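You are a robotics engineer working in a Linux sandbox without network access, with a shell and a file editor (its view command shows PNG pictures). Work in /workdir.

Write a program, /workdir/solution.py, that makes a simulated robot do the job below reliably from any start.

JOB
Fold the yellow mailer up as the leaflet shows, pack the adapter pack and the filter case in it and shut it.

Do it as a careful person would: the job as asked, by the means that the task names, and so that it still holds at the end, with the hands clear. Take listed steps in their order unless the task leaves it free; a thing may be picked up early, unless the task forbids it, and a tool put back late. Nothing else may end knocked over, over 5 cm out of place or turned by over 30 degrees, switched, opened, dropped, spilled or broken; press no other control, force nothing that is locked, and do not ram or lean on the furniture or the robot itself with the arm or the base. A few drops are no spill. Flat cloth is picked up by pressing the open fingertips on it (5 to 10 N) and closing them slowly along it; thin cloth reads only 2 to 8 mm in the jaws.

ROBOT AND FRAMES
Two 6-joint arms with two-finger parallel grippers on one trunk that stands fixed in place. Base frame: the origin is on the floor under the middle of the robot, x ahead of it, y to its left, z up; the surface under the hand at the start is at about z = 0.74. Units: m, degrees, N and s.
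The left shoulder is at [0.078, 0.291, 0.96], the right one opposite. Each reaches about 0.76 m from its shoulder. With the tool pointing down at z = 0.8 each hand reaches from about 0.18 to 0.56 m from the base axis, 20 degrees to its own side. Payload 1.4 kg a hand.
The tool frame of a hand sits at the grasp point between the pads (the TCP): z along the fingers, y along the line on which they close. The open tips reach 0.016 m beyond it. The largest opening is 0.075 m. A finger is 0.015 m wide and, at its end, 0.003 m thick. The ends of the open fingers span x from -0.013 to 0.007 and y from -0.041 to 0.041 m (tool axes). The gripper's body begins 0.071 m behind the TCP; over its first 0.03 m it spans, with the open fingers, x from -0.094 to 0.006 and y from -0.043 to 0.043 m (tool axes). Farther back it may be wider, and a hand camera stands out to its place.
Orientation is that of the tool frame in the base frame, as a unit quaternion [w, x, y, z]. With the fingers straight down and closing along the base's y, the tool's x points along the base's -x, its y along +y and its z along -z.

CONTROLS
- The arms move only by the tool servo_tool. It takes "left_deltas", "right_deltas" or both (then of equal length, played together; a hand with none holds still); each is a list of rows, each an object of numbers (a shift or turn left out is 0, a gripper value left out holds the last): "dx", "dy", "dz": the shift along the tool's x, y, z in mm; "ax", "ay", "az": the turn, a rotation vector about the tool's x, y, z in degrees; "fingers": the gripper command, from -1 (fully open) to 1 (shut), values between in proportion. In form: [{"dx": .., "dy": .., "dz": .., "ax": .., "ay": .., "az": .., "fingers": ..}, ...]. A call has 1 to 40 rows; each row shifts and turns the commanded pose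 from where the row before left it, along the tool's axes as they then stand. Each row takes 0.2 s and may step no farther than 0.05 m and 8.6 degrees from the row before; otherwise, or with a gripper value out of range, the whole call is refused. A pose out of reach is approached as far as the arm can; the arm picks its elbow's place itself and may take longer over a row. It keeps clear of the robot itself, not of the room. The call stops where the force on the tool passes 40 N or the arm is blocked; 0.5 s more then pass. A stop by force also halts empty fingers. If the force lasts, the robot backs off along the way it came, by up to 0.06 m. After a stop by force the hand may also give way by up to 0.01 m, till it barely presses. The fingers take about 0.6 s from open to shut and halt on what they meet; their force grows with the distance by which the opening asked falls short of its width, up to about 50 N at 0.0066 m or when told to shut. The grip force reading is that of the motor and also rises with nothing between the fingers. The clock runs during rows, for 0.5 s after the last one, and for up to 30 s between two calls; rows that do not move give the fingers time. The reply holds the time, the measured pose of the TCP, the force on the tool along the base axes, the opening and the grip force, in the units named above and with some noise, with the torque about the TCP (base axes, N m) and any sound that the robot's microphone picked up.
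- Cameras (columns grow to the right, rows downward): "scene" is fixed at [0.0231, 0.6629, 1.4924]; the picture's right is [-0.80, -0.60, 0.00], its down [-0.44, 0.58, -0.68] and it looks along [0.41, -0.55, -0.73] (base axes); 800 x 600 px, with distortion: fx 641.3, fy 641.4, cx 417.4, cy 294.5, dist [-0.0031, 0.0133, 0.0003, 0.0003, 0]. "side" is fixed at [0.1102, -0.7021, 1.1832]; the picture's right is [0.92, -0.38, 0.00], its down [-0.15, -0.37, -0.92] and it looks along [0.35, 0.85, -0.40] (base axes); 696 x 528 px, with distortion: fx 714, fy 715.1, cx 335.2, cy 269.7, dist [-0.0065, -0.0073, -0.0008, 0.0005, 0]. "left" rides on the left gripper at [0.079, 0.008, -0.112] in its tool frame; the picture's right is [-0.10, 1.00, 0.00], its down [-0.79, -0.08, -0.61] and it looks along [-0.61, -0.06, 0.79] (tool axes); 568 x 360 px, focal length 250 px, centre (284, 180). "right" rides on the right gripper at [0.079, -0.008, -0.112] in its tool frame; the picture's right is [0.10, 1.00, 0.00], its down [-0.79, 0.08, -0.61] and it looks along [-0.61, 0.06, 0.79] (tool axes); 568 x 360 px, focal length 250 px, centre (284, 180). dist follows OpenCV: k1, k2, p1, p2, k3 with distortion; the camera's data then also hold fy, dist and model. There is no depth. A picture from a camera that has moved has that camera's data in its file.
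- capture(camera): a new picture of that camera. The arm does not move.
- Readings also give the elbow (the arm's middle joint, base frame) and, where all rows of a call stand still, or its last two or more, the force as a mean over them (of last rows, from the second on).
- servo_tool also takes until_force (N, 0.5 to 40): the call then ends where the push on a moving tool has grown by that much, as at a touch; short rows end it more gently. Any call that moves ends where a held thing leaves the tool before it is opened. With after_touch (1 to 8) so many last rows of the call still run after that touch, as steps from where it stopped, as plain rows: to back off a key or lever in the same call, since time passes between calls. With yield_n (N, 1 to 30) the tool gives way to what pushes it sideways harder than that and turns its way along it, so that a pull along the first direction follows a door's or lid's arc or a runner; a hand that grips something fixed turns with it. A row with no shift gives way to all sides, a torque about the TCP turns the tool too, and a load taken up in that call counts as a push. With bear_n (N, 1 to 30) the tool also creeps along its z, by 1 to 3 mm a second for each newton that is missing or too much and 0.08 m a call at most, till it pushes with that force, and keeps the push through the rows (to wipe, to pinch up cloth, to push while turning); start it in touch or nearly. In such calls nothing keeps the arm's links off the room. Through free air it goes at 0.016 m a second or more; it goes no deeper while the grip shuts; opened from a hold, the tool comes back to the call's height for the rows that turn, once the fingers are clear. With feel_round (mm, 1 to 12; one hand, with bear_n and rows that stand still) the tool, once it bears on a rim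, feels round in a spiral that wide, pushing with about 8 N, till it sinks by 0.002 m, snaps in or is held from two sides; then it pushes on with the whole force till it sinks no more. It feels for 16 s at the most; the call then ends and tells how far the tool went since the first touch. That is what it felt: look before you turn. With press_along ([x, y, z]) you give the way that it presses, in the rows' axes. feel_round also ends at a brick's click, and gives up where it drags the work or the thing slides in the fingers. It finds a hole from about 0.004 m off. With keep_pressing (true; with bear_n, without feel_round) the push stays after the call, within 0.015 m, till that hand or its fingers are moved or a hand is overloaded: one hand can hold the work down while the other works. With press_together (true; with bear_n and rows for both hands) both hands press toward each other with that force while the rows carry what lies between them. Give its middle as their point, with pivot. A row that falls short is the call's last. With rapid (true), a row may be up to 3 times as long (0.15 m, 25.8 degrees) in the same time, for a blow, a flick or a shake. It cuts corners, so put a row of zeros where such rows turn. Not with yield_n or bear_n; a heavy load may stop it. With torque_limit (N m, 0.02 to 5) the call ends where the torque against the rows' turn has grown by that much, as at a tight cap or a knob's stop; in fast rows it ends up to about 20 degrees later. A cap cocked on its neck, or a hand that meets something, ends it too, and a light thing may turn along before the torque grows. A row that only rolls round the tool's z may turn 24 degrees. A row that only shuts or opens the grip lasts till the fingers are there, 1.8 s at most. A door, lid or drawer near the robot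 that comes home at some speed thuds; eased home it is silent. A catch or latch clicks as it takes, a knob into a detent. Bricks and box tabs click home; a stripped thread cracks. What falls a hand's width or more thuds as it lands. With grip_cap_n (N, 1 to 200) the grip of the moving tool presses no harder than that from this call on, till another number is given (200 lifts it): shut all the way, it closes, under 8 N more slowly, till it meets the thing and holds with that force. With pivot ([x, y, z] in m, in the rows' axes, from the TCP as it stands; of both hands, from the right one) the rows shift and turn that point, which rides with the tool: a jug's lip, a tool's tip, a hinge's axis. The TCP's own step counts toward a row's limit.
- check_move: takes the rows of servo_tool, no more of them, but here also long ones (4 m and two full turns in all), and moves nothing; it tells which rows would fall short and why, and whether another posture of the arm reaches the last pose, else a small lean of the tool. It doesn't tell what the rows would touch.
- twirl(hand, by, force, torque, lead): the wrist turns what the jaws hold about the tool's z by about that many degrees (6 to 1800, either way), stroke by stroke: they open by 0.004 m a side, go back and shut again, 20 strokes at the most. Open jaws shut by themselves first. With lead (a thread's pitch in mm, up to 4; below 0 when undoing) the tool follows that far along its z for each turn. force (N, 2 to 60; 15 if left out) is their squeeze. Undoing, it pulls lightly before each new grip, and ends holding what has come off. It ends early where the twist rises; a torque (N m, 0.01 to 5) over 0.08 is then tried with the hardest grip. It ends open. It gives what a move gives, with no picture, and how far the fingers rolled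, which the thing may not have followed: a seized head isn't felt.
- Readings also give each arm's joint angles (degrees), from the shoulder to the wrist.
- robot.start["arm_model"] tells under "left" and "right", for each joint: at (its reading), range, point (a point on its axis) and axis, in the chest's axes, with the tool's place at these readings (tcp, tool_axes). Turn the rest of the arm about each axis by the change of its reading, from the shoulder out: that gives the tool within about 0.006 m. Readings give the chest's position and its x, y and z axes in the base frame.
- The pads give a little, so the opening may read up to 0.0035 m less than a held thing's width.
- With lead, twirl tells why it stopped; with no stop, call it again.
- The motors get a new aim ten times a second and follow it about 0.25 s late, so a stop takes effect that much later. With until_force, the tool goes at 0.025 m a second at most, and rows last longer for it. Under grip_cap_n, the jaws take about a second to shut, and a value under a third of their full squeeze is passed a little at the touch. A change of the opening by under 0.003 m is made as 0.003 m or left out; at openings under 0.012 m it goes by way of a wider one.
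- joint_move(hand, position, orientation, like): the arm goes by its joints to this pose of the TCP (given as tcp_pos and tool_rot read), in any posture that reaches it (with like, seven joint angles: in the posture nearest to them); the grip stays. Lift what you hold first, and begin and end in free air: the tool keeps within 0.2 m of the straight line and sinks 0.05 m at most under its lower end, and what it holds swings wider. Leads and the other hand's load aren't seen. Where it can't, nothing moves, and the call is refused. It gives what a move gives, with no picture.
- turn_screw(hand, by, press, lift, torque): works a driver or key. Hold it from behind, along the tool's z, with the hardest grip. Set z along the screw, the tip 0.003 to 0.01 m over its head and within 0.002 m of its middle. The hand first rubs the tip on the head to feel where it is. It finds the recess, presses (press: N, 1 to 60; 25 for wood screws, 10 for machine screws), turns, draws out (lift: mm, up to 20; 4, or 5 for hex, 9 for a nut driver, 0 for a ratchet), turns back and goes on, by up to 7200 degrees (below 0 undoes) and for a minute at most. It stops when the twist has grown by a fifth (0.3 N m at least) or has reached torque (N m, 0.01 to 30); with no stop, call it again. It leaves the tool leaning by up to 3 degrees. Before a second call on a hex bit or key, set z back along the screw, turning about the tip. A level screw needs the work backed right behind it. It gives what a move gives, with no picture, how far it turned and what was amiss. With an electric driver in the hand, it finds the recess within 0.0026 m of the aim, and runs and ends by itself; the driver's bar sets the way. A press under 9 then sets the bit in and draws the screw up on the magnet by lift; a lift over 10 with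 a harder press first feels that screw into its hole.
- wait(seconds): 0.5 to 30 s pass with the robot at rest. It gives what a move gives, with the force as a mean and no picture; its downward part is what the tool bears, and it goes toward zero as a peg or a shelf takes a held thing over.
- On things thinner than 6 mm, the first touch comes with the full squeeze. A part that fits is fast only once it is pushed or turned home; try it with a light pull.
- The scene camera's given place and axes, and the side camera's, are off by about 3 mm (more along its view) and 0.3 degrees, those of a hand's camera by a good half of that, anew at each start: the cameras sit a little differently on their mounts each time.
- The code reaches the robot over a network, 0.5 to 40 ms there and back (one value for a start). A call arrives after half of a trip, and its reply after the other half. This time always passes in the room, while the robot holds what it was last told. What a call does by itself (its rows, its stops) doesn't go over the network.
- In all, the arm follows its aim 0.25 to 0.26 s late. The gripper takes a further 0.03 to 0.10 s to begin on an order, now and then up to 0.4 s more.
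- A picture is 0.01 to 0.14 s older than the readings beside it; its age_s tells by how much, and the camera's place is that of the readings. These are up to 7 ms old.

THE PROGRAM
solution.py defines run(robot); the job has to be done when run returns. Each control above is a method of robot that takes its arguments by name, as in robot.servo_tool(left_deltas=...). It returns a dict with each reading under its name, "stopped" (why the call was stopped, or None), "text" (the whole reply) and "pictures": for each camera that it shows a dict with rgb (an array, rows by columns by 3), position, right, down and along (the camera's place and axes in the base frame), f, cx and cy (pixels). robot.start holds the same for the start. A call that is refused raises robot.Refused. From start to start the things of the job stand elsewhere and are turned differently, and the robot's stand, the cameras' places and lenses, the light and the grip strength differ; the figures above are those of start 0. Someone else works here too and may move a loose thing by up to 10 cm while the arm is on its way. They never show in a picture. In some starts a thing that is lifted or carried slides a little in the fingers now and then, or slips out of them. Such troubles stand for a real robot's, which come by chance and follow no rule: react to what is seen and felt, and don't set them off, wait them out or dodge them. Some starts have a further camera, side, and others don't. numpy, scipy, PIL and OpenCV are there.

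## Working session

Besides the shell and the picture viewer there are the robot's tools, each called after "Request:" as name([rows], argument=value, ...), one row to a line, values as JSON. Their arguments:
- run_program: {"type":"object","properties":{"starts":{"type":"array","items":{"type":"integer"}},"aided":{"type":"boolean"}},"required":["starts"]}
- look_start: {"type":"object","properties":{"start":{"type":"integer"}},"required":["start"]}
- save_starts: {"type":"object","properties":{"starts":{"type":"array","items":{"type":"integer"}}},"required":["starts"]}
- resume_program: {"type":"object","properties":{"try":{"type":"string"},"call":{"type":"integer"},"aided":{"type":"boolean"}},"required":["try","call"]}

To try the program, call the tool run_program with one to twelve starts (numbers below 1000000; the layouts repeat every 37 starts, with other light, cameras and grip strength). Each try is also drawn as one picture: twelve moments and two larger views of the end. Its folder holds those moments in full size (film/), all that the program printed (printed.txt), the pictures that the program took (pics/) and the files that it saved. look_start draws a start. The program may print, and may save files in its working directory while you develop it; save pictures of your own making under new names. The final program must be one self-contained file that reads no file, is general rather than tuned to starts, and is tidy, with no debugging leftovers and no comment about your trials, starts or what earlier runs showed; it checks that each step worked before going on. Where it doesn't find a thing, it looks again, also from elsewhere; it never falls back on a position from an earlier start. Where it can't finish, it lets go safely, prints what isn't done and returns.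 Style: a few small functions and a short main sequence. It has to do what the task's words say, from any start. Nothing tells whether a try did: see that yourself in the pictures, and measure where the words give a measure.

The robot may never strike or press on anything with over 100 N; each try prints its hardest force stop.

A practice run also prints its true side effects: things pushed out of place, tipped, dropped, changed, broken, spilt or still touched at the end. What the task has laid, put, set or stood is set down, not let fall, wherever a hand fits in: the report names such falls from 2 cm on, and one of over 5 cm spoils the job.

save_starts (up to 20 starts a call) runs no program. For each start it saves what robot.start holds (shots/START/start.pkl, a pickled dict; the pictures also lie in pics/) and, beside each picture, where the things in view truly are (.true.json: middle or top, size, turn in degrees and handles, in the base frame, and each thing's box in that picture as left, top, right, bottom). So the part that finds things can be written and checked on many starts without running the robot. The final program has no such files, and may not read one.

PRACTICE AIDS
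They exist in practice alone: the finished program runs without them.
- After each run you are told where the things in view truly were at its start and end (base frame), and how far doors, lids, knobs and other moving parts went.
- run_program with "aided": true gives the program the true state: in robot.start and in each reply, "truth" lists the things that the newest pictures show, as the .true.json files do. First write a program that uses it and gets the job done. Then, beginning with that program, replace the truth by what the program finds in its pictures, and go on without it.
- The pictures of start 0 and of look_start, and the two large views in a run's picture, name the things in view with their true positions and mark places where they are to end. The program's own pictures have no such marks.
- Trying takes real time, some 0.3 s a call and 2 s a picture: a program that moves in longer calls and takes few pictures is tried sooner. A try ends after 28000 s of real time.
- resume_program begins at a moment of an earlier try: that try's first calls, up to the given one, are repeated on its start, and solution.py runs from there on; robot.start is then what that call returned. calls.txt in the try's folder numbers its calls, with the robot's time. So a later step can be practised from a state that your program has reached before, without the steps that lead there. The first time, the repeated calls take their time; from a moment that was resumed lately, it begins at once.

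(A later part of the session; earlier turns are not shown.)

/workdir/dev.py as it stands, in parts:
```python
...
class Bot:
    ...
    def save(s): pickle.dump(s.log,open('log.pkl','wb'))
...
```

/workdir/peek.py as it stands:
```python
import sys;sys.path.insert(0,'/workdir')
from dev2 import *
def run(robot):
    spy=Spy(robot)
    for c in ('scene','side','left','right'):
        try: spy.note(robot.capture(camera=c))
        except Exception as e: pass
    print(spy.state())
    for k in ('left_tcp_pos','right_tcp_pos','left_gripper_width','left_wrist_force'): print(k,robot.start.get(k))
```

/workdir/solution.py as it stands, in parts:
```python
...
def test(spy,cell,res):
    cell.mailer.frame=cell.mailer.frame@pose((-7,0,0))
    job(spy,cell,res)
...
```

```bash
cd /workdir && sed -i 's/pose((-7,0,0))/pose((7,0,0))/' solution.py && cat solution.py
```

```text
import sys;sys.path.insert(0,'/workdir')
from dev2 import *
def test(spy,cell,res):
    cell.mailer.frame=cell.mailer.frame@pose((7,0,0))
    job(spy,cell,res)
run=guarded(test)
```

Request:
resume_program(try="104_start2251", call=296, aided=true)

```text
start 2251: the program ran to its end; ended at 636 s after 17 calls; force stops 0; side effects: none; picture: runs/109_start2251/film.png
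truly, at the start (base frame, m): yellow mailer middle [0.318, 0.261, 0.741], turned -56.0 degrees; adapter pack middle [0.538, -0.079, 0.753], turned -115.0 degrees; yellow mailer inside top [0.321, 0.263, 0.743], turned -56.0 degrees; filter case middle [0.456, -0.041, 0.752], turned -115.0 degrees; yellow mailer front wall middle [0.246, 0.213, 0.741], turned to 0.0 degrees (shut 90.0, open 0.0); yellow mailer back wall middle [0.39, 0.309, 0.741], turned to -0.0 degrees (shut 90.0, open 0.0); yellow mailer left outer wall middle [0.252, 0.36, 0.741], turned to -0.0 degrees (shut 90.0, open 0.0); yellow mailer left front ear middle [0.186, 0.305, 0.741], turned to -0.0 degrees (shut 90.0, open 0.0); yellow mailer right outer wall middle [0.384, 0.162, 0.741], turned to -0.0 degrees (shut 90.0, open 0.0); yellow mailer left back ear middle [0.328, 0.4, 0.741], turned to 0.0 degrees (shut 90.0, open 0.0); yellow mailer left wall top middle [0.233, 0.388, 0.741], turned to 0.0 degrees (shut 90.0, open 0.0); yellow mailer right front ear middle [0.307, 0.122, 0.741], turned to -0.0 degrees (shut 90.0, open 0.0); yellow mailer right back ear middle [0.45, 0.217, 0.741], turned to 0.0 degrees (shut 90.0, open 0.0); yellow mailer right wall top middle [0.402, 0.134, 0.741], turned to 0.0 degrees (shut 90.0, open 0.0); yellow mailer left inner wall middle [0.215, 0.416, 0.741], turned to 0.0 degrees (shut 90.0, open 0.0); yellow mailer lid middle [0.462, 0.356, 0.741], turned to -0.0 degrees (shut 90.0, open 0.0)
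truly, at the end (base frame, m): yellow mailer middle [0.405, 0.136, 0.741], turned -81.0 degrees; filter case middle [0.411, 0.1, 0.751], turned -170.0 degrees; yellow mailer left wall top middle [0.391, 0.221, 0.803], turned to 83.1 degrees (shut 90.0, open 0.0); yellow mailer right wall top middle [0.418, 0.052, 0.803], turned to 83.3 degrees (shut 90.0, open 0.0); yellow mailer right front ear middle [0.387, 0.047, 0.771], turned to 89.5 degrees (shut 90.0, open 0.0); yellow mailer left outer wall middle [0.391, 0.224, 0.772], turned to 89.6 degrees (shut 90.0, open 0.0); yellow mailer left lid wing middle [0.393, 0.212, 0.778], turned to 91.0 degrees (shut 90.0, open 0.0); yellow mailer right outer wall middle [0.419, 0.049, 0.772], turned to 89.6 degrees (shut 90.0, open 0.0); yellow mailer left inner wall middle [0.392, 0.217, 0.773], turned to 96.2 degrees (shut 90.0, open 0.0); yellow mailer right lid wing middle [0.418, 0.061, 0.778], turned to 90.7 degrees (shut 90.0, open 0.0); yellow mailer right inner wall middle [0.418, 0.056, 0.773], turned to 96.0 degrees (shut 90.0, open 0.0); yellow mailer right back ear middle [0.449, 0.057, 0.77], turned to 89.5 degrees (shut 90.0, open 0.0); yellow mailer lid middle [0.405, 0.137, 0.8], turned to 91.0 degrees (shut 90.0, open 0.0); goods tray middle [0.497, -0.062, 0.746], turned -115.0 degrees; yellow mailer front wall middle [0.349, 0.127, 0.772], turned to 89.1 degrees (shut 90.0, open 0.0); yellow mailer tuck flap middle [0.352, 0.128, 0.771], turned to 88.5 degrees (shut 90.0, open 0.0)
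truly, parts that move: yellow mailer front wall turns from 90 (shut) to 0 (open) degrees: 0 at the start, 0 to 89.8 on the way, 89.1 at the end; yellow mailer back wall turns from 90 (shut) to 0 (open) degrees: -0 at the start, -0 to 91.3 on the way, 91.3 at the end; yellow mailer left outer wall turns from 90 (shut) to 0 (open) degrees: -0 at the start, -0 to 89.6 on the way, 89.6 at the end; yellow mailer left front ear turns from 90 (shut) to 0 (open) degrees: -0 at the start, -0 to -0 on the way, -0 at the end; yellow mailer right outer wall turns from 90 (shut) to 0 (open) degrees: -0 at the start, -0 to 89.6 on the way, 89.6 at the end; yellow mailer left back ear turns from 90 (shut) to 0 (open) degrees: 0 at the start, 0 to 0 on the way, 0 at the end; yellow mailer left wall top turns from 90 (shut) to 0 (open) degrees: 0 at the start, 0 to 83.1 on the way, 83.1 at the end; yellow mailer right front ear turns from 90 (shut) to 0 (open) degrees: -0 at the start, -0 to 89.5 on the way, 89.5 at the end
resumed at (6, 'fold_lid_flaps') 296
```

```bash
cd /workdir && d=$(ls -d runs/*_start2251 | tail -1); cut -c1-130 $d/log.txt
```

```text
ACT shut the lid 1
297 shut_lid:1420 L[51,-46,201][-1,-1,-1]w48F[-9,4,-3] R[72,110,48][-2,0,2]w0F[-9,-4,1]  fw=90 bw=90 lid=-1 tf=66 lfe=90 lbe=90 lo
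298 shut_lid:1422 R[64,60,47][-1,0,1]w0F[9,3,-1]   
299 shut_lid:1423 L[49,-43,163][-5,1,0]w48F[-3,0,4]  tf=109 M=(403,137,8,1,0) fil=(408,102,752,-171,0) 
300 shut_lid:1424 L[41,-44,160][-3,0,0]w29F[1,-1,4]  lid=0 tf=115 
301 shut_lid:1427 L[0,-44,141][4,-2,2]w29F[4,-2,5]  bw=91 lid=22 tf=124 M=(403,137,8,0,0) fil=(408,102,751,-171,0) 
302 shut_lid:1427 L[-12,-44,123][5,-2,4]w30F[2,-3,4]  lid=34 tf=131 ada=(393,172,752,-81,0) 
303 shut_lid:1427 L[-20,-44,101][5,-2,5]w30F[-1,0,5]  lid=50 tf=132 M=(406,137,10,0,0) ada=(396,172,752,-80,0) fil=(413,102,751,-1
304 shut_lid:1427 L[-23,-44,83][3,-2,4]w33F[-2,1,5]  lid=63 tf=130 M=(408,138,10,0,0) ada=(397,173,752,-80,0) fil=(414,102,751,-16
305 shut_lid:1430 L[-33,-45,77][10,-2,5]w34F[-2,3,3]  lid=71 tf=121 M=(407,137,10,0,0) ada=(396,173,752,-80,0) fil=(413,102,751,-1
306 shut_lid:1430 L[-43,-44,69][7,-2,0]w42F[-4,3,2]  lid=82 tf=97 M=(405,137,9,0,0) ada=(394,172,752,-81,0) fil=(411,101,751,-170,
307 shut_lid:1430 L[-48,-43,62][7,-2,1]w54F[3,-1,4]  fw=89 lid=89 tf=91 ada=(395,172,752,-81,0) 
308 shut_lid:1430 L[-49,-43,60][9,-4,0]w54F[1,0,3]  lid=91 tf=89 M=(405,136,9,0,0) fil=(411,100,751,-170,0) 
309 shut_lid:1431 wait ada=(394,172,752,-81,0) 
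310 shut_lid:1433 L[-51,-44,142][0,1,-3]w54F[0,0,-3] R[76,140,69][0,0,-1]w0F[10,2,-3]  tf=88 
311 survey:754 L[-55,169,168][0,-1,-2]w0F[-1,0,-1] R[-55,169,172][0,-1,2]w0F[2,1,0]   
312 survey:755 capture  
313 survey:755 capture  
  seen 0.39 0.92 [404.5 140.1   9.5] [-0.5  4.1  0.5] lid=92/91 tf=84/88 llw=71/91 rlw=78/91
MARK (6, 'shut the lid') call 313 t=635.9 real=52
MARK (7, 'shut') call 313 t=635.9 real=52
```

```bash
cd /workdir && cat runs/103_start2240/printed.txt; awk '{printf "%s:%s:%s ", $1,$2,substr($4,1,1)}' runs/103_start2240/calls.txt; echo; grep -E "ACT|seen|STOP|solved" runs/104_start2240/log.txt | head -60 | cut -c1-170
```

```text
Stopped: the mailer is not to be made out. Not done: lock sides, pack goods, fold lid flaps, shut
1:2.1:s 2:2.2:c 3:2.3:c 4:7.3:s 5:9.4:s 6:9.5:c 7:11.5:s 8:11.6:c 9:13.9:s 10:13.9:c 11:16.1:s 12:16.1:c 13:18.7:s 14:18.7:c 15:20.7:s 16:22.9:s 17:22.9:c 18:24.8:s 19:24.9:c 20:27.2:s 21:27.2:c 22:29.3:s 23:29.3:c 24:31.8:s 25:31.9:c 26:35.2:s 27:37.4:s 28:38.3:s 29:39.3:s 30:40.6:s 31:42.4:s 32:43.6:s 33:44.5:s 34:45.9:s 35:48.5:s 36:48.5:c 37:48.5:c 38:50.7:s 39:51.6:s 40:52.6:s 41:54.0:s 42:54.9:s 43:56.3:s 44:59.0:s 45:60.2:s 46:61.4:s 47:62.8:s 48:64.9:s 49:65.0:c 50:65.0:c 51:67.8:s 52:69.6:s 53:70.5:s 54:71.5:s 55:72.8:s 56:75.1:s 57:76.2:s 58:77.2:s 59:78.3:s 60:81.1:s 61:81.1:c 62:81.2:c 63:84.0:s 64:86.2:s 65:86.2:c 66:88.1:s 67:88.2:c 68:90.5:s 69:90.5:c 70:92.7:s 71:92.7:c 72:95.2:s 73:95.2:c 74:97.0:s 75:99.1:s 76:99.2:c 77:101.1:s 78:101.2:c 79:103.5:s 80:103.5:c 81:105.7:s 82:105.7:c 83:108.2:s 84:108.3:c 85:111.5:s 86:114.5:s 87:115.8:s 88:116.8:s 89:119.5:s 90:120.7:s 91:123.0:s 92:124.3:s 93:127.1:s 94:127.2:c 95:127.2:c 96:130.6:s 97:131.7:s 98:134.1:s 99:138.4:s 100:153.9:w 101:155.3:s 102:156.9:s 103:159.4:s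 104:159.5:c 105:159.6:c 106:163.8:s 107:167.3:s 108:168.9:s 109:171.8:s 110:173.1:s 111:174.4:s 112:176.6:s 113:179.8:s 114:184.4:w 115:186.6:s 116:188.5:s 117:189.5:s 118:191.7:s 119:196.1:s 120:197.5:s 121:213.0:w 122:214.4:s 123:216.5:s 124:218.2:s 125:220.4:s 126:220.4:c 127:220.4:c 128:224.4:s 129:226.2:s 130:228.9:s 131:233.5:s 132:244.1:w 133:246.2:s 134:248.2:s 135:252.2:s 136:262.7:w 137:264.9:s 138:266.2:s 139:268.4:s 140:268.4:c 141:268.5:c 142:272.5:s 143:274.6:s 144:277.6:s 145:282.0:s 146:292.5:w 147:294.7:s 148:296.6:s 149:300.7:s 150:311.2:w 151:313.4:s 152:315.5:s 153:317.3:s 154:319.2:s 155:320.8:s 156:322.9:s 157:322.9:c 158:323.0:c 159:327.7:s 160:330.2:s 161:331.4:s 162:333.1:s 163:334.5:s 164:337.5:s 165:339.1:s 166:340.2:s 167:342.2:s 168:343.4:s 169:344.9:s 170:347.3:s 171:348.8:s 172:350.2:s 173:352.8:s 174:354.5:s 175:355.9:s 176:358.7:s 177:361.1:s 178:362.3:s 179:363.8:s 180:365.4:s 181:366.7:s 182:369.9:s 183:369.9:c 184:370.0:c 185:373.9:s 186:376.5:s 187:377.7:s 188:379.4:s 189:380.8:s 190:383.8:s 191:385.7:s 192:386.9:s 193:389.4:s 194:391.1:s 195:392.6:s 196:395.6:s 197:397.1:s 198:398.5:s 199:401.3:s 200:403.0:s 201:404.4:s 202:407.2:s 203:409.9:s 204:411.0:s 205:412.6:s 206:414.1:s 207:415.5:s 208:418.7:s 209:418.7:c 210:418.8:c 211:421.6:s 212:421.6:c 213:421.7:c 214:425.2:s 215:425.2:c 216:425.2:c 217:429.7:s 218:431.5:s 
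  solved 1.6 [5, 5] [401.9  88.2 -25.4] [402.  88. -25.]
ACT slide the mailer within reach 1
  seen 0.83 0.92 [392.  107.2 -25.7] [-1.   0.2 -0.7] 
ACT slide the mailer within reach 2
  !STOP 44 drag stopped in row 10 (left hand): the force on the tool passed its limit at 40 N (the readings are from
  seen 0.86 0.94 [393.2 107.8   2. ] [ 0.2 -0.2 -0. ] 
ACT slide the mailer within reach 3
  seen 0.83 0.94 [394.6 106.6   4.5] [ 0.6 -0.4 -0.5] 
ACT slide the mailer within reach 4
  seen 0.83 0.94 [393.8 107.    4.7] [ 0.8 -0.  -0.3] 
ACT slide the mailer within reach 5
  seen 0.84 0.94 [393.8 108.    5.1] [0.8 0.  0.1] 
ACT slide the mailer within reach 6
  seen 0.80 0.94 [394.7 139.7   4.2] [-0.3 -0.3 -0.8] 
ACT slide the mailer within reach 7
  seen 0.84 0.94 [396.  140.3   4.7] [ 1.   0.3 -0.3] 
ACT slide the mailer within reach 8
  seen 0.83 0.94 [396.2 140.5   4.8] [ 1.2  0.5 -0.2] 
ACT slide the mailer within reach 9
  seen 0.84 0.94 [396.  140.5   5.1] [1.  0.5 0.1] 
  solved 2.0 [5, 5] [396.2 139.7   5.2] [395. 140.   5.]
ACT fold the front wall 1
  seen 0.82 0.94 [395.2 139.8   5.4] [ 0.2 -0.2  0.4] fw=12/12 lfe=1/0 rfe=1/0
ACT fold the front wall 2
  seen 0.69 0.91 [396.3 141.1   4.3] [0.3 0.1 0.3] fw=84/85 lfe=-1/-4 rfe=-2/-4
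ACT fold the back wall 1
  seen 0.64 0.90 [397.5 139.6   5.1] [ 1.5 -1.4  0.1] fw=78/77 bw=93/94 lfe=-2/-4 lbe=-31/-30 rfe=-4/-4 rbe=-31/-30
ACT fold the right ears 1
  seen 0.60 0.92 [396.7 139.8   5.1] [ 0.7 -0.2  0.1] fw=81/80 bw=80/80 lfe=-3/-4 lbe=-33/-30 rfe=83/82 rbe=86/85
ACT fold the left ears 1
  seen 0.67 0.92 [397.6 141.2   5.1] [1.6 0.2 0.1] fw=83/82 bw=92/92 lfe=85/85 lbe=84/82 rfe=82/82 rbe=84/85
ACT lock the left side 1
  seen 0.47 0.93 [398.9 138.5   5. ] [-0.1 -0.5 -0. ] low=93/90
ACT slide the mailer within reach 1
  seen 0.40 0.93 [399.9 146.9   9.6] [ 1.9  0.9 -0.4] 
ACT lock the right side 1
  !STOP 276 roll_side stopped in row 7 (right hand): the held thing left the tool; the commanded pose is now the measured 
  seen 0.38 0.94 [398.9 150.1  11.1] [ 1.9  1.1 -0.9] row=93/90
ACT pack the adapter pack 1
  seen 0.38 0.92 [396.9 149.4  12.7] [-0.1  0.4  0.7] 
  seen 0.34 0.84 [398.9 149.1  10.8] [ 1.9  0.1 -1.2] 
ACT pack the filter case 1
  seen 0.36 0.85 [397.1 148.9  12.5] [ 0.1 -0.1  0.5] 
  seen 0.33 0.78 [399.1 148.2  11.3] [ 2.1 -0.8 -0.7] 
ACT fold the tuck flap 1
  seen 0.39 0.77 [402.7 148.8  10.4] [ 1.7 -1.2 -0.6] lid=-1/-1 tf=68/66 llw=0/0 rlw=-2/0
ACT fold the left lid wing 1
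  seen 0.42 0.77 [405.5 144.8   9.6] [ 2.5 -0.2 -0.4] lid=-1/-1 tf=69/66 llw=92/91 rlw=-2/0
ACT fold the right lid wing 1
  seen 0.43 0.77 [405.  146.    9.1] [ 2.  -1.   0.1] lid=-1/-0 tf=70/66 llw=92/91 rlw=95/94
ACT shut the lid 1
  !STOP 384 shut_lid stopped in row 1 (left hand): the held thing left the tool; the commanded pose is now the measured o
  seen 0.39 0.93 [408.9 147.7   9.5] [ 1.9 -0.3 -0.5] lid=90/91 tf=122/88 llw=92/91 rlw=91/93
```

View /workdir/runs/103_start2240/film.png

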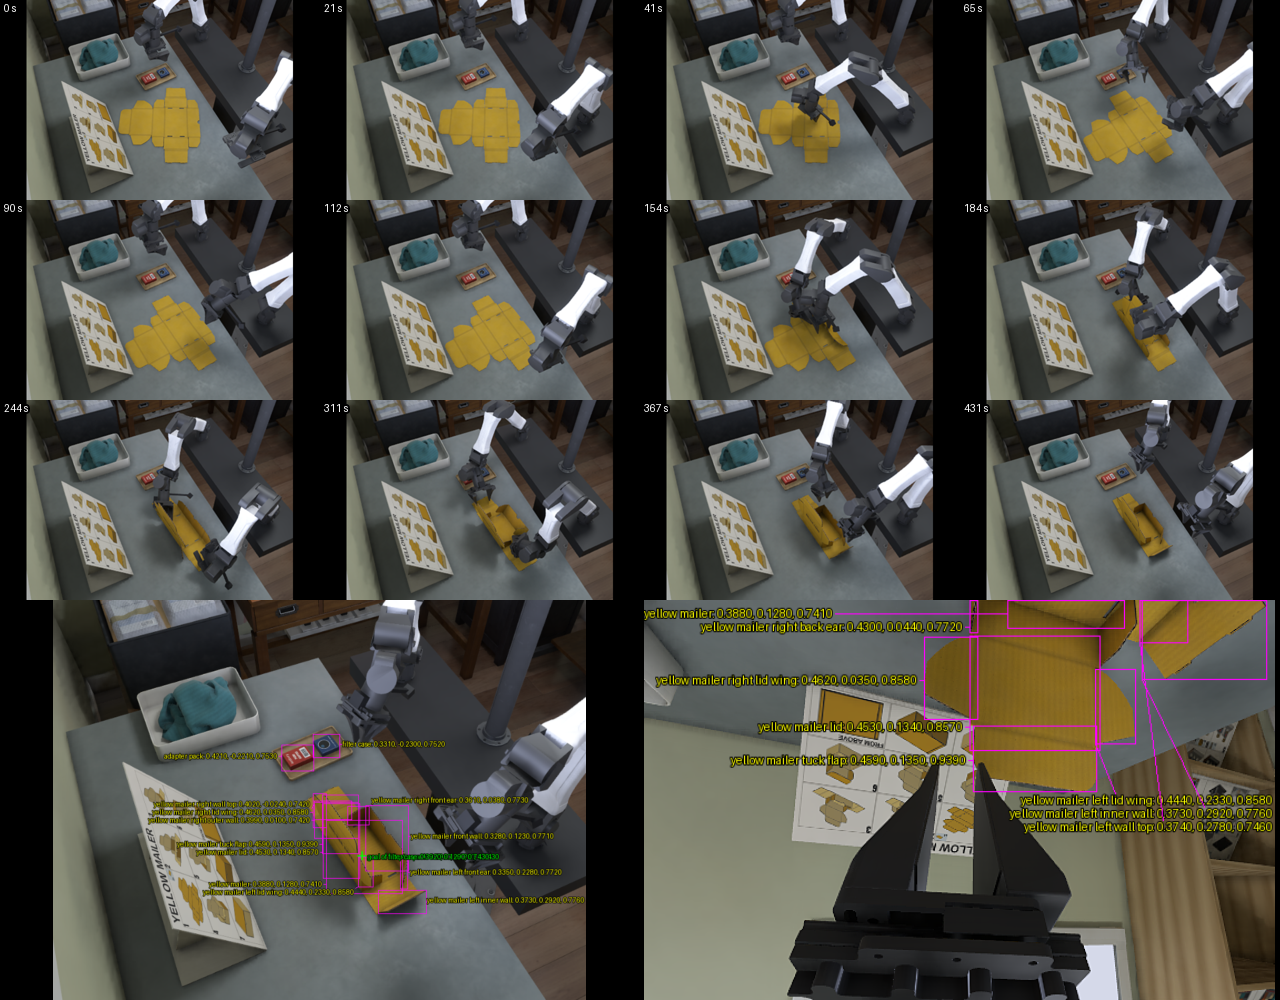

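```bash
cd /workdir && awk '/ACT slide the mailer within reach 4/,/ACT slide the mailer within reach 5/' runs/104_start2240/log.txt | head -16 | cut -c1-220; awk '/ACT slide the mailer within reach 8/,/ACT slide the mailer within reach 9/' runs/104_start2240/log.txt | head -16 | cut -c1-220; ls runs/103_start2240/pics/*.png | sed 's/.*\///' | tr '\n' ' '; cp peek.py solution.py
```

```text
ACT slide the mailer within reach 4
66 drag:841 L[-4,96,71][-6,1,-2]w0F[-4,1,1] R[-2,94,74][0,-1,1]w0F[-2,0,0]   
67 drag:842 L[-5,97,13][-7,2,-2]w0F[0,0,2] R[-1,94,17][1,-1,2]w0F[2,0,1]   
68 drag:844 L[-5,97,9][-7,2,-1]w0F[0,0,1]   
69 drag:844 L[-7,97,3][-5,1,5]w0F[4,-1,18]   
70 drag:844 R[-2,94,12][0,-1,2]w0F[0,1,1]   
71 drag:844 R[-2,96,1][4,-3,6]w0F[3,3,9]  M=(394,107,5,0,0) 
72 drag:845 L[-14,98,1][30,-1,4]w0F[9,3,20] R[12,96,2][-21,6,7]w0F[-8,-4,8]   
73 drag:850 L[-14,97,2][31,2,4]w0F[7,3,19] R[15,95,2][-22,7,7]w0F[-7,-4,8]   
74 drag:850 L[-15,97,2][32,5,4]w0F[8,5,19] R[17,94,2][-20,8,7]w0F[-6,-4,8]   
75 drag:852 L[-21,100,68][-7,3,-3]w0F[1,0,-2] R[16,95,70][-1,0,-2]w0F[-2,-2,-2]  M=(393,107,5,1,0) 
76 survey:754 L[-74,135,149][-4,2,-1]w75F[2,1,1] R[-69,127,150][1,1,0]w75F[2,1,0]   
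77 survey:755 capture  
78 survey:755 capture  
  seen 0.83 0.94 [393.8 107.    4.7] [ 0.8 -0.  -0.3] 
ACT slide the mailer within reach 5
ACT slide the mailer within reach 8
117 drag:841 L[-6,97,70][-8,2,-3]w0F[-5,0,1] R[-1,95,73][1,0,1]w0F[8,7,0]   
118 drag:842 L[-6,97,14][-9,2,0]w0F[-1,0,1] R[-2,95,18][1,0,3]w0F[-2,-3,3]   
119 drag:844 L[-6,97,10][-9,2,-1]w0F[-1,0,2]   
120 drag:844 L[-8,97,3][-7,1,4]w0F[-1,1,20]   
121 drag:844 R[-2,95,14][0,0,3]w0F[-5,-4,1]   
122 drag:844 R[-3,96,2][3,-3,8]w0F[-2,-2,7]  M=(395,140,5,0,0) 
123 drag:845 L[-15,97,1][29,0,4]w0F[9,1,23] R[13,96,2][-19,5,7]w0F[-11,-8,8]   
124 drag:850 L[-15,97,1][29,3,4]w0F[5,3,22] R[16,95,2][-18,6,7]w0F[-6,-5,6]   
125 drag:850 L[-15,97,1][29,6,4]w0F[5,4,24] R[17,94,2][-17,6,7]w0F[-10,-9,8]   
126 drag:852 L[-20,100,69][-5,4,-2]w0F[1,1,-3] R[17,94,71][0,0,-1]w0F[-6,-4,-1]  M=(395,140,5,1,0) 
127 survey:754 L[-74,130,149][-4,0,-1]w75F[1,0,0] R[-69,130,151][1,0,1]w75F[2,1,0]   
128 survey:755 capture  
129 survey:755 capture  
  seen 0.83 0.94 [396.2 140.5   4.8] [ 1.2  0.5 -0.2] 
ACT slide the mailer within reach 9
000_left.png 000_right.png 000_scene.png 000_side.png 002_scene.png 003_side.png 007_left.png 009_left.png 012_left.png 014_left.png 016_left.png 020_right.png 022_right.png 025_right.png 027_right.png 029_right.png 043_left.png 044_right.png 059_left.png 060_right.png 073_left.png 074_right.png 078_left.png 080_left.png 083_left.png 085_left.png 087_left.png 091_right.png 093_right.png 096_right.png 098_right.png 100_right.png 113_left.png 114_right.png 125_left.png 126_right.png 152_left.png 153_right.png 169_left.png 170_right.png 189_left.png 190_right.png 218_left.png 219_right.png 246_left.png 247_right.png 249_left.png 250_right.png 252_left.png 253_right.png 
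```

Request:
resume_program(try="103_start2240", call=158, aided=true)

```text
start 2240: the program ran to its end; ended at 323 s after 4 calls; force stops 0; side effects: none; picture: runs/110_start2240/film.png
truly, at the start (base frame, m): yellow mailer middle [0.402, 0.088, 0.741], turned -115.0 degrees; adapter pack middle [0.421, -0.221, 0.753], turned -84.0 degrees; yellow mailer inside top [0.405, 0.087, 0.743], turned -115.0 degrees; filter case middle [0.331, -0.23, 0.752], turned -84.0 degrees; goods tray middle [0.376, -0.225, 0.746], turned -84.0 degrees; yellow mailer right inner wall middle [0.323, -0.08, 0.741], turned to 0.0 degrees (shut 90.0, open 0.0); yellow mailer right wall top middle [0.337, -0.05, 0.741], turned to 0.0 degrees (shut 90.0, open 0.0); yellow mailer right back ear middle [0.433, -0.048, 0.741], turned to 0.0 degrees (shut 90.0, open 0.0); yellow mailer right outer wall middle [0.351, -0.019, 0.741], turned to -0.0 degrees (shut 90.0, open 0.0); yellow mailer right lid wing middle [0.516, -0.075, 0.741], turned to 0.0 degrees (shut 90.0, open 0.0); yellow mailer right front ear middle [0.278, 0.025, 0.741], turned to -0.0 degrees (shut 90.0, open 0.0); yellow mailer left front ear middle [0.371, 0.224, 0.741], turned to -0.0 degrees (shut 90.0, open 0.0); yellow mailer back wall middle [0.481, 0.051, 0.741], turned to -0.0 degrees (shut 90.0, open 0.0); yellow mailer lid middle [0.558, 0.015, 0.741], turned to -0.0 degrees (shut 90.0, open 0.0); yellow mailer left inner wall middle [0.481, 0.257, 0.741], turned to 0.0 degrees (shut 90.0, open 0.0); yellow mailer front wall middle [0.323, 0.125, 0.741], turned to 0.0 degrees (shut 90.0, open 0.0)
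truly, at the end (base frame, m): yellow mailer middle [0.393, 0.144, 0.742], turned -83.0 degrees; adapter pack middle [0.421, -0.221, 0.753], turned -84.0 degrees; yellow mailer inside top [0.397, 0.145, 0.743], turned -83.0 degrees; filter case middle [0.331, -0.23, 0.752], turned -84.0 degrees; yellow mailer left lid wing middle [0.433, 0.249, 0.858], turned to 0.3 degrees (shut 90.0, open 0.0); yellow mailer left front ear middle [0.337, 0.23, 0.778], turned to 74.1 degrees (shut 90.0, open 0.0); yellow mailer right front ear middle [0.359, 0.052, 0.778], turned to 84.6 degrees (shut 90.0, open 0.0); yellow mailer right lid wing middle [0.457, 0.052, 0.858], turned to 0.1 degrees (shut 90.0, open 0.0); yellow mailer left back ear middle [0.413, 0.234, 0.77], turned to 85.7 degrees (shut 90.0, open 0.0); yellow mailer right back ear middle [0.434, 0.06, 0.77], turned to 82.5 degrees (shut 90.0, open 0.0); yellow mailer left wall top middle [0.376, 0.296, 0.742], turned to -0.4 degrees (shut 90.0, open 0.0); yellow mailer left outer wall middle [0.38, 0.262, 0.742], turned to 0.1 degrees (shut 90.0, open 0.0); yellow mailer right wall top middle [0.411, -0.007, 0.742], turned to -0.5 degrees (shut 90.0, open 0.0); yellow mailer right outer wall middle [0.407, 0.026, 0.742], turned to 0.0 degrees (shut 90.0, open 0.0); yellow mailer right inner wall middle [0.415, -0.041, 0.741], turned to 0.4 degrees (shut 90.0, open 0.0); yellow mailer tuck flap middle [0.442, 0.15, 0.939], turned to -0.4 degrees (shut 90.0, open 0.0)
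truly, parts that move: yellow mailer right inner wall turns from 90 (shut) to 0 (open) degrees: 0 at the start, 0 to 0.6 on the way, 0.4 at the end; yellow mailer right wall top turns from 90 (shut) to 0 (open) degrees: 0 at the start, -0.5 to 0.1 on the way, -0.5 at the end; yellow mailer right back ear turns from 90 (shut) to 0 (open) degrees: 0 at the start, -51.1 to 140 on the way, 82.5 at the end; yellow mailer right outer wall turns from 90 (shut) to 0 (open) degrees: -0 at the start, -0.1 to 0.9 on the way, 0 at the end; yellow mailer right lid wing turns from 90 (shut) to 0 (open) degrees: 0 at the start, 0 to 0.1 on the way, 0.1 at the end; yellow mailer right front ear turns from 90 (shut) to 0 (open) degrees: -0 at the start, -10.3 to 142.6 on the way, 84.6 at the end; yellow mailer left front ear turns from 90 (shut) to 0 (open) degrees: -0 at the start, -10.3 to 125.6 on the way, 74.1 at the end; yellow mailer back wall turns from 90 (shut) to 0 (open) degrees: -0 at the start, -0.2 to 154 on the way, 92.4 at the end
lfe=74 lbe=86 rfe=85 rbe=82 M=(393,144,7,1,0) ada=(421,-221,753,-84,0) fil=(331,-230,752,-84,0)
left_tcp_pos [0.3075, 0.2698, 0.9031]
right_tcp_pos [0.3361, 0.0014, 0.9088]
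left_gripper_width 0.075
left_wrist_force [1.9, 1.4, 0.4]
```

```bash
cd /workdir && python - <<'EOF'
from PIL import Image
fs=['189_left','190_right','218_left','219_right','246_left','247_right']
W=Image.new('RGB',(568*2,360*3))
for i,f in enumerate(fs): W.paste(Image.open(f'runs/103_start2240/pics/{f}.png'),(568*(i%2),360*(i//2)))
W.save('v/a.png')
EOF
awk '/ACT lock the left side 1/,/seen/' runs/104_start2240/log.txt | cut -c1-200
```

```text
ACT lock the left side 1
239 tip_up_by_front:1075 L[1,236,41][1,-2,1]w0F[-2,-2,1] R[-58,33,33][1,-2,5]w40F[0,0,2]   
240 tip_up_by_front:1077 R[-72,37,85][-1,2,0]w2F[-2,-4,-2]  fw=58 bw=90 M=(398,136,5,58,1) 
241 tip_up_by_front:1078 L[2,188,28][2,1,-2]w0F[1,2,-1]  fw=59 low=2 M=(399,131,4,56,1) 
242 tip_up_by_front:1079 L[3,188,15][3,1,-1]w0F[-2,1,1] R[-55,36,34][2,1,5]w2F[-3,-3,0]  fw=89 bw=89 low=13 lwt=7 liw=6 M=(399,138,5,2,1) 
243 tip_up_by_front:1080 R[-56,37,29][12,-11,15]w2F[-4,-5,12]  fw=90 low=12 lwt=8 liw=7 M=(399,137,5,1,0) 
244 roll_side:1108 L[5,112,80][0,1,0]w75F[3,4,-3]  bw=87 lfe=89 lbe=89 low=87 lwt=6 liw=6 M=(399,138,5,1,0) 
245 roll_side:1112 L[5,77,67][4,2,1]w55F[2,3,0]  lfe=90 lbe=90 low=90 lwt=38 liw=12 
246 roll_side:1112 L[-2,78,54][7,-2,7]w32F[4,3,1]  lwt=90 liw=9 M=(399,137,4,0,0) 
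247 roll_side:1112 L[2,75,41][9,0,5]w27F[-3,4,5]  lwt=99 liw=43 
248 roll_side:1113 L[4,76,20][4,1,3]w30F[-3,0,3]  liw=58 
249 roll_side:1115 L[4,87,21][4,-3,2]w8F[3,-4,-4]  lwt=70 liw=111 M=(399,138,5,1,0) 
250 roll_side:1117 L[0,87,14][27,-11,13]w9F[1,-1,7]  bw=88 lwt=81 liw=100 M=(399,138,5,0,0) click, click
251 fold_side:1131 L[0,85,17][0,0,0]w26F[1,0,-1]  liw=98 M=(399,139,5,0,0) 
252 fold_side:1132 L[-26,147,104][-1,0,-1]w26F[2,-1,0]  M=(399,139,5,1,0) 
253 fold_side:1131 R[-55,35,32][1,0,3]w40F[1,0,-2]  M=(399,139,5,0,0) 
254 fold_side:1132 R[-54,89,102][3,-1,3]w40F[4,4,0]   
255 survey:754 L[-54,168,169][1,-2,-1]w0F[2,1,1] R[-52,170,172][3,0,2]w0F[1,1,2]   
256 survey:755 capture  
257 survey:755 capture  
  seen 0.47 0.93 [398.9 138.5   5. ] [-0.1 -0.5 -0. ] low=93/90
```

View /workdir/v/a.png

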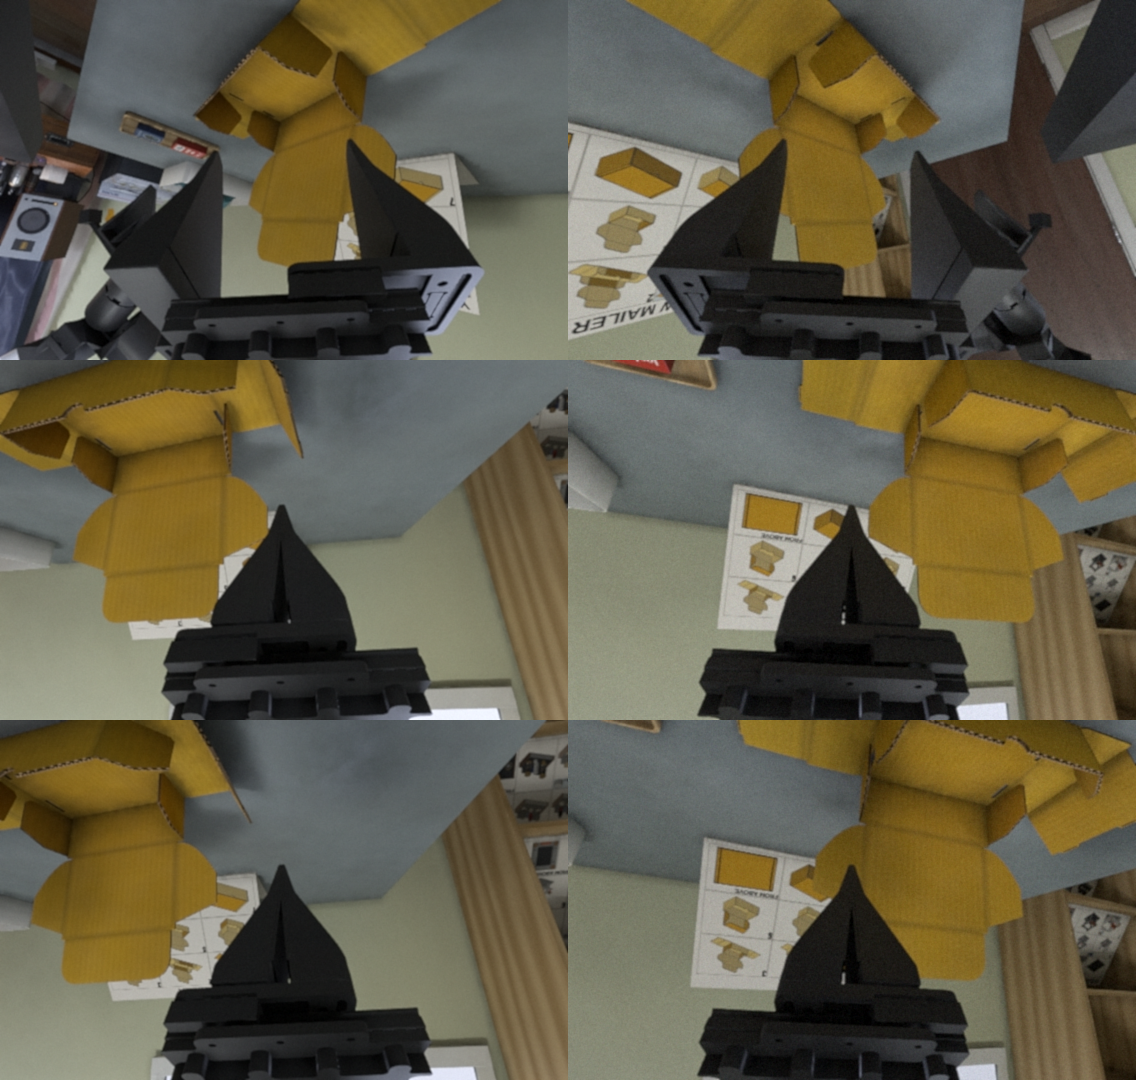

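```bash
cd /workdir && cat > ears.py <<'EOF'
import glob,re,sys
rows=[]
for f in sorted(glob.glob('runs/*/log.txt')):
    if int(f[5:8])<int(sys.argv[1]): continue
    L=open(f).read().split('\n');last=None
    for i,l in enumerate(L):
        if 'seen' in l and 'lfe=' in l and 'lbe=' in l: last=l
        if l.startswith('ACT lock the left side 1') and last:
            v={k:(int(a),int(b)) for k,a,b in re.findall(r'(\w+)=(-?\d+)/(-?\d+)',last)}
            t='\n'.join(L[i:])
            rows.append((f[5:-8],v,'lock the left side 2' in t,'lock the right side 2' in t))
for n,v,a,b in sorted(rows,key=lambda r:min([r[1][k][1] for k in ('lfe','lbe','rfe','rbe') if k in r[1]] or [99]))[:24]:
    print(n,v,a,b)
import numpy as np
for k in ('fw','bw','lfe','lbe','rfe','rbe'):
    A=np.array([v[k] for n,v,a,b in rows if k in v]);print(k,len(A),np.percentile(A[:,1],[0,5,50,95,100]),np.percentile(A[:,0]-A[:,1],[0,5,50,95,100]))
EOF
python ears.py 80
```

```text
100_start1493 {'fw': (81, 80), 'bw': (74, 92), 'lfe': (86, 86), 'lbe': (74, 72), 'rfe': (86, 87), 'rbe': (80, 80)} True False
081_start3 {'fw': (81, 80), 'bw': (92, 92), 'lfe': (85, 85), 'lbe': (87, 87), 'rfe': (85, 84), 'rbe': (77, 76)} False False
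089_start21 {'fw': (69, 66), 'bw': (93, 92), 'lfe': (82, 79), 'lbe': (86, 87), 'rfe': (85, 83), 'rbe': (84, 85)} False False
089_start34 {'fw': (82, 81), 'bw': (93, 92), 'lfe': (85, 85), 'lbe': (85, 85), 'rfe': (84, 84), 'rbe': (82, 80)} False False
102_start1493 {'fw': (81, 80), 'bw': (90, 92), 'lfe': (85, 86), 'lbe': (80, 81), 'rfe': (87, 87), 'rbe': (81, 80)} False False
081_start11 {'fw': (80, 80), 'bw': (93, 92), 'lfe': (85, 86), 'lbe': (86, 85), 'rfe': (86, 86), 'rbe': (80, 81)} False False
081_start19 {'fw': (79, 79), 'bw': (92, 92), 'lfe': (85, 85), 'lbe': (84, 85), 'rfe': (84, 84), 'rbe': (82, 81)} False False
081_start31 {'fw': (82, 81), 'bw': (92, 92), 'lfe': (85, 84), 'lbe': (86, 84), 'rfe': (87, 86), 'rbe': (81, 81)} False False
089_start23 {'fw': (81, 80), 'bw': (92, 92), 'lfe': (85, 85), 'lbe': (88, 86), 'rfe': (84, 84), 'rbe': (81, 81)} False False
089_start27 {'fw': (76, 75), 'bw': (92, 92), 'lfe': (85, 83), 'lbe': (85, 84), 'rfe': (86, 86), 'rbe': (81, 81)} False False
100_start1132 {'fw': (81, 80), 'bw': (92, 92), 'lfe': (85, 84), 'lbe': (83, 83), 'rfe': (85, 85), 'rbe': (80, 81)} False False
100_start1505 {'fw': (80, 80), 'bw': (92, 92), 'lfe': (84, 86), 'lbe': (83, 83), 'rfe': (84, 83), 'rbe': (82, 81)} False False
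104_start2251 {'fw': (80, 79), 'bw': (92, 92), 'lfe': (85, 85), 'lbe': (83, 81), 'rfe': (86, 86), 'rbe': (83, 82)} False False
081_start20 {'fw': (79, 79), 'bw': (93, 92), 'lfe': (85, 85), 'lbe': (86, 84), 'rfe': (83, 84), 'rbe': (83, 82)} False False
089_start15 {'fw': (82, 80), 'bw': (93, 92), 'lfe': (86, 85), 'lbe': (88, 86), 'rfe': (79, 82), 'rbe': (85, 84)} False False
089_start18 {'fw': (83, 82), 'bw': (92, 92), 'lfe': (85, 83), 'lbe': (87, 86), 'rfe': (84, 84), 'rbe': (82, 82)} False False
089_start32 {'fw': (81, 80), 'bw': (92, 92), 'lfe': (85, 85), 'lbe': (84, 85), 'rfe': (83, 82), 'rbe': (84, 84)} False False
099_start1111 {'fw': (82, 81), 'bw': (93, 92), 'lfe': (84, 84), 'lbe': (84, 82), 'rfe': (85, 84), 'rbe': (83, 82)} False False
099_start1117 {'fw': (80, 78), 'bw': (93, 92), 'lfe': (88, 88), 'lbe': (84, 83), 'rfe': (85, 84), 'rbe': (82, 82)} False False
099_start1138 {'fw': (81, 81), 'bw': (93, 92), 'lfe': (86, 84), 'lbe': (86, 85), 'rfe': (84, 84), 'rbe': (82, 82)} False False
099_start1143 {'fw': (81, 80), 'bw': (92, 92), 'lfe': (85, 84), 'lbe': (86, 83), 'rfe': (85, 86), 'rbe': (81, 82)} False False
100_start1112 {'fw': (82, 82), 'bw': (92, 92), 'lfe': (86, 84), 'lbe': (85, 86), 'rfe': (82, 83), 'rbe': (82, 82)} False False
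100_start1490 {'fw': (81, 80), 'bw': (93, 92), 'lfe': (85, 85), 'lbe': (82, 82), 'rfe': (85, 85), 'rbe': (82, 82)} False False
100_start1494 {'fw': (81, 80), 'bw': (92, 92), 'lfe': (85, 84), 'lbe': (85, 84), 'rfe': (84, 82), 'rbe': (84, 84)} False False
fw 47 [66. 78. 80. 82. 82.] [0.  0.  1.  1.7 3. ]
bw 47 [92. 92. 92. 92. 92.] [-18.   0.   1.   1.   2.]
lfe 47 [79.  83.  85.  86.7 88. ] [-2. -1.  0.  2.  3.]
lbe 47 [72.  81.3 84.  87.  89. ] [-1. -1.  1.  2.  3.]
rfe 47 [82. 82. 85. 86. 87.] [-3. -1.  0.  1.  2.]
rbe 47 [76. 80. 83. 85. 87.] [-1.  -1.   0.   1.7  3. ]
```

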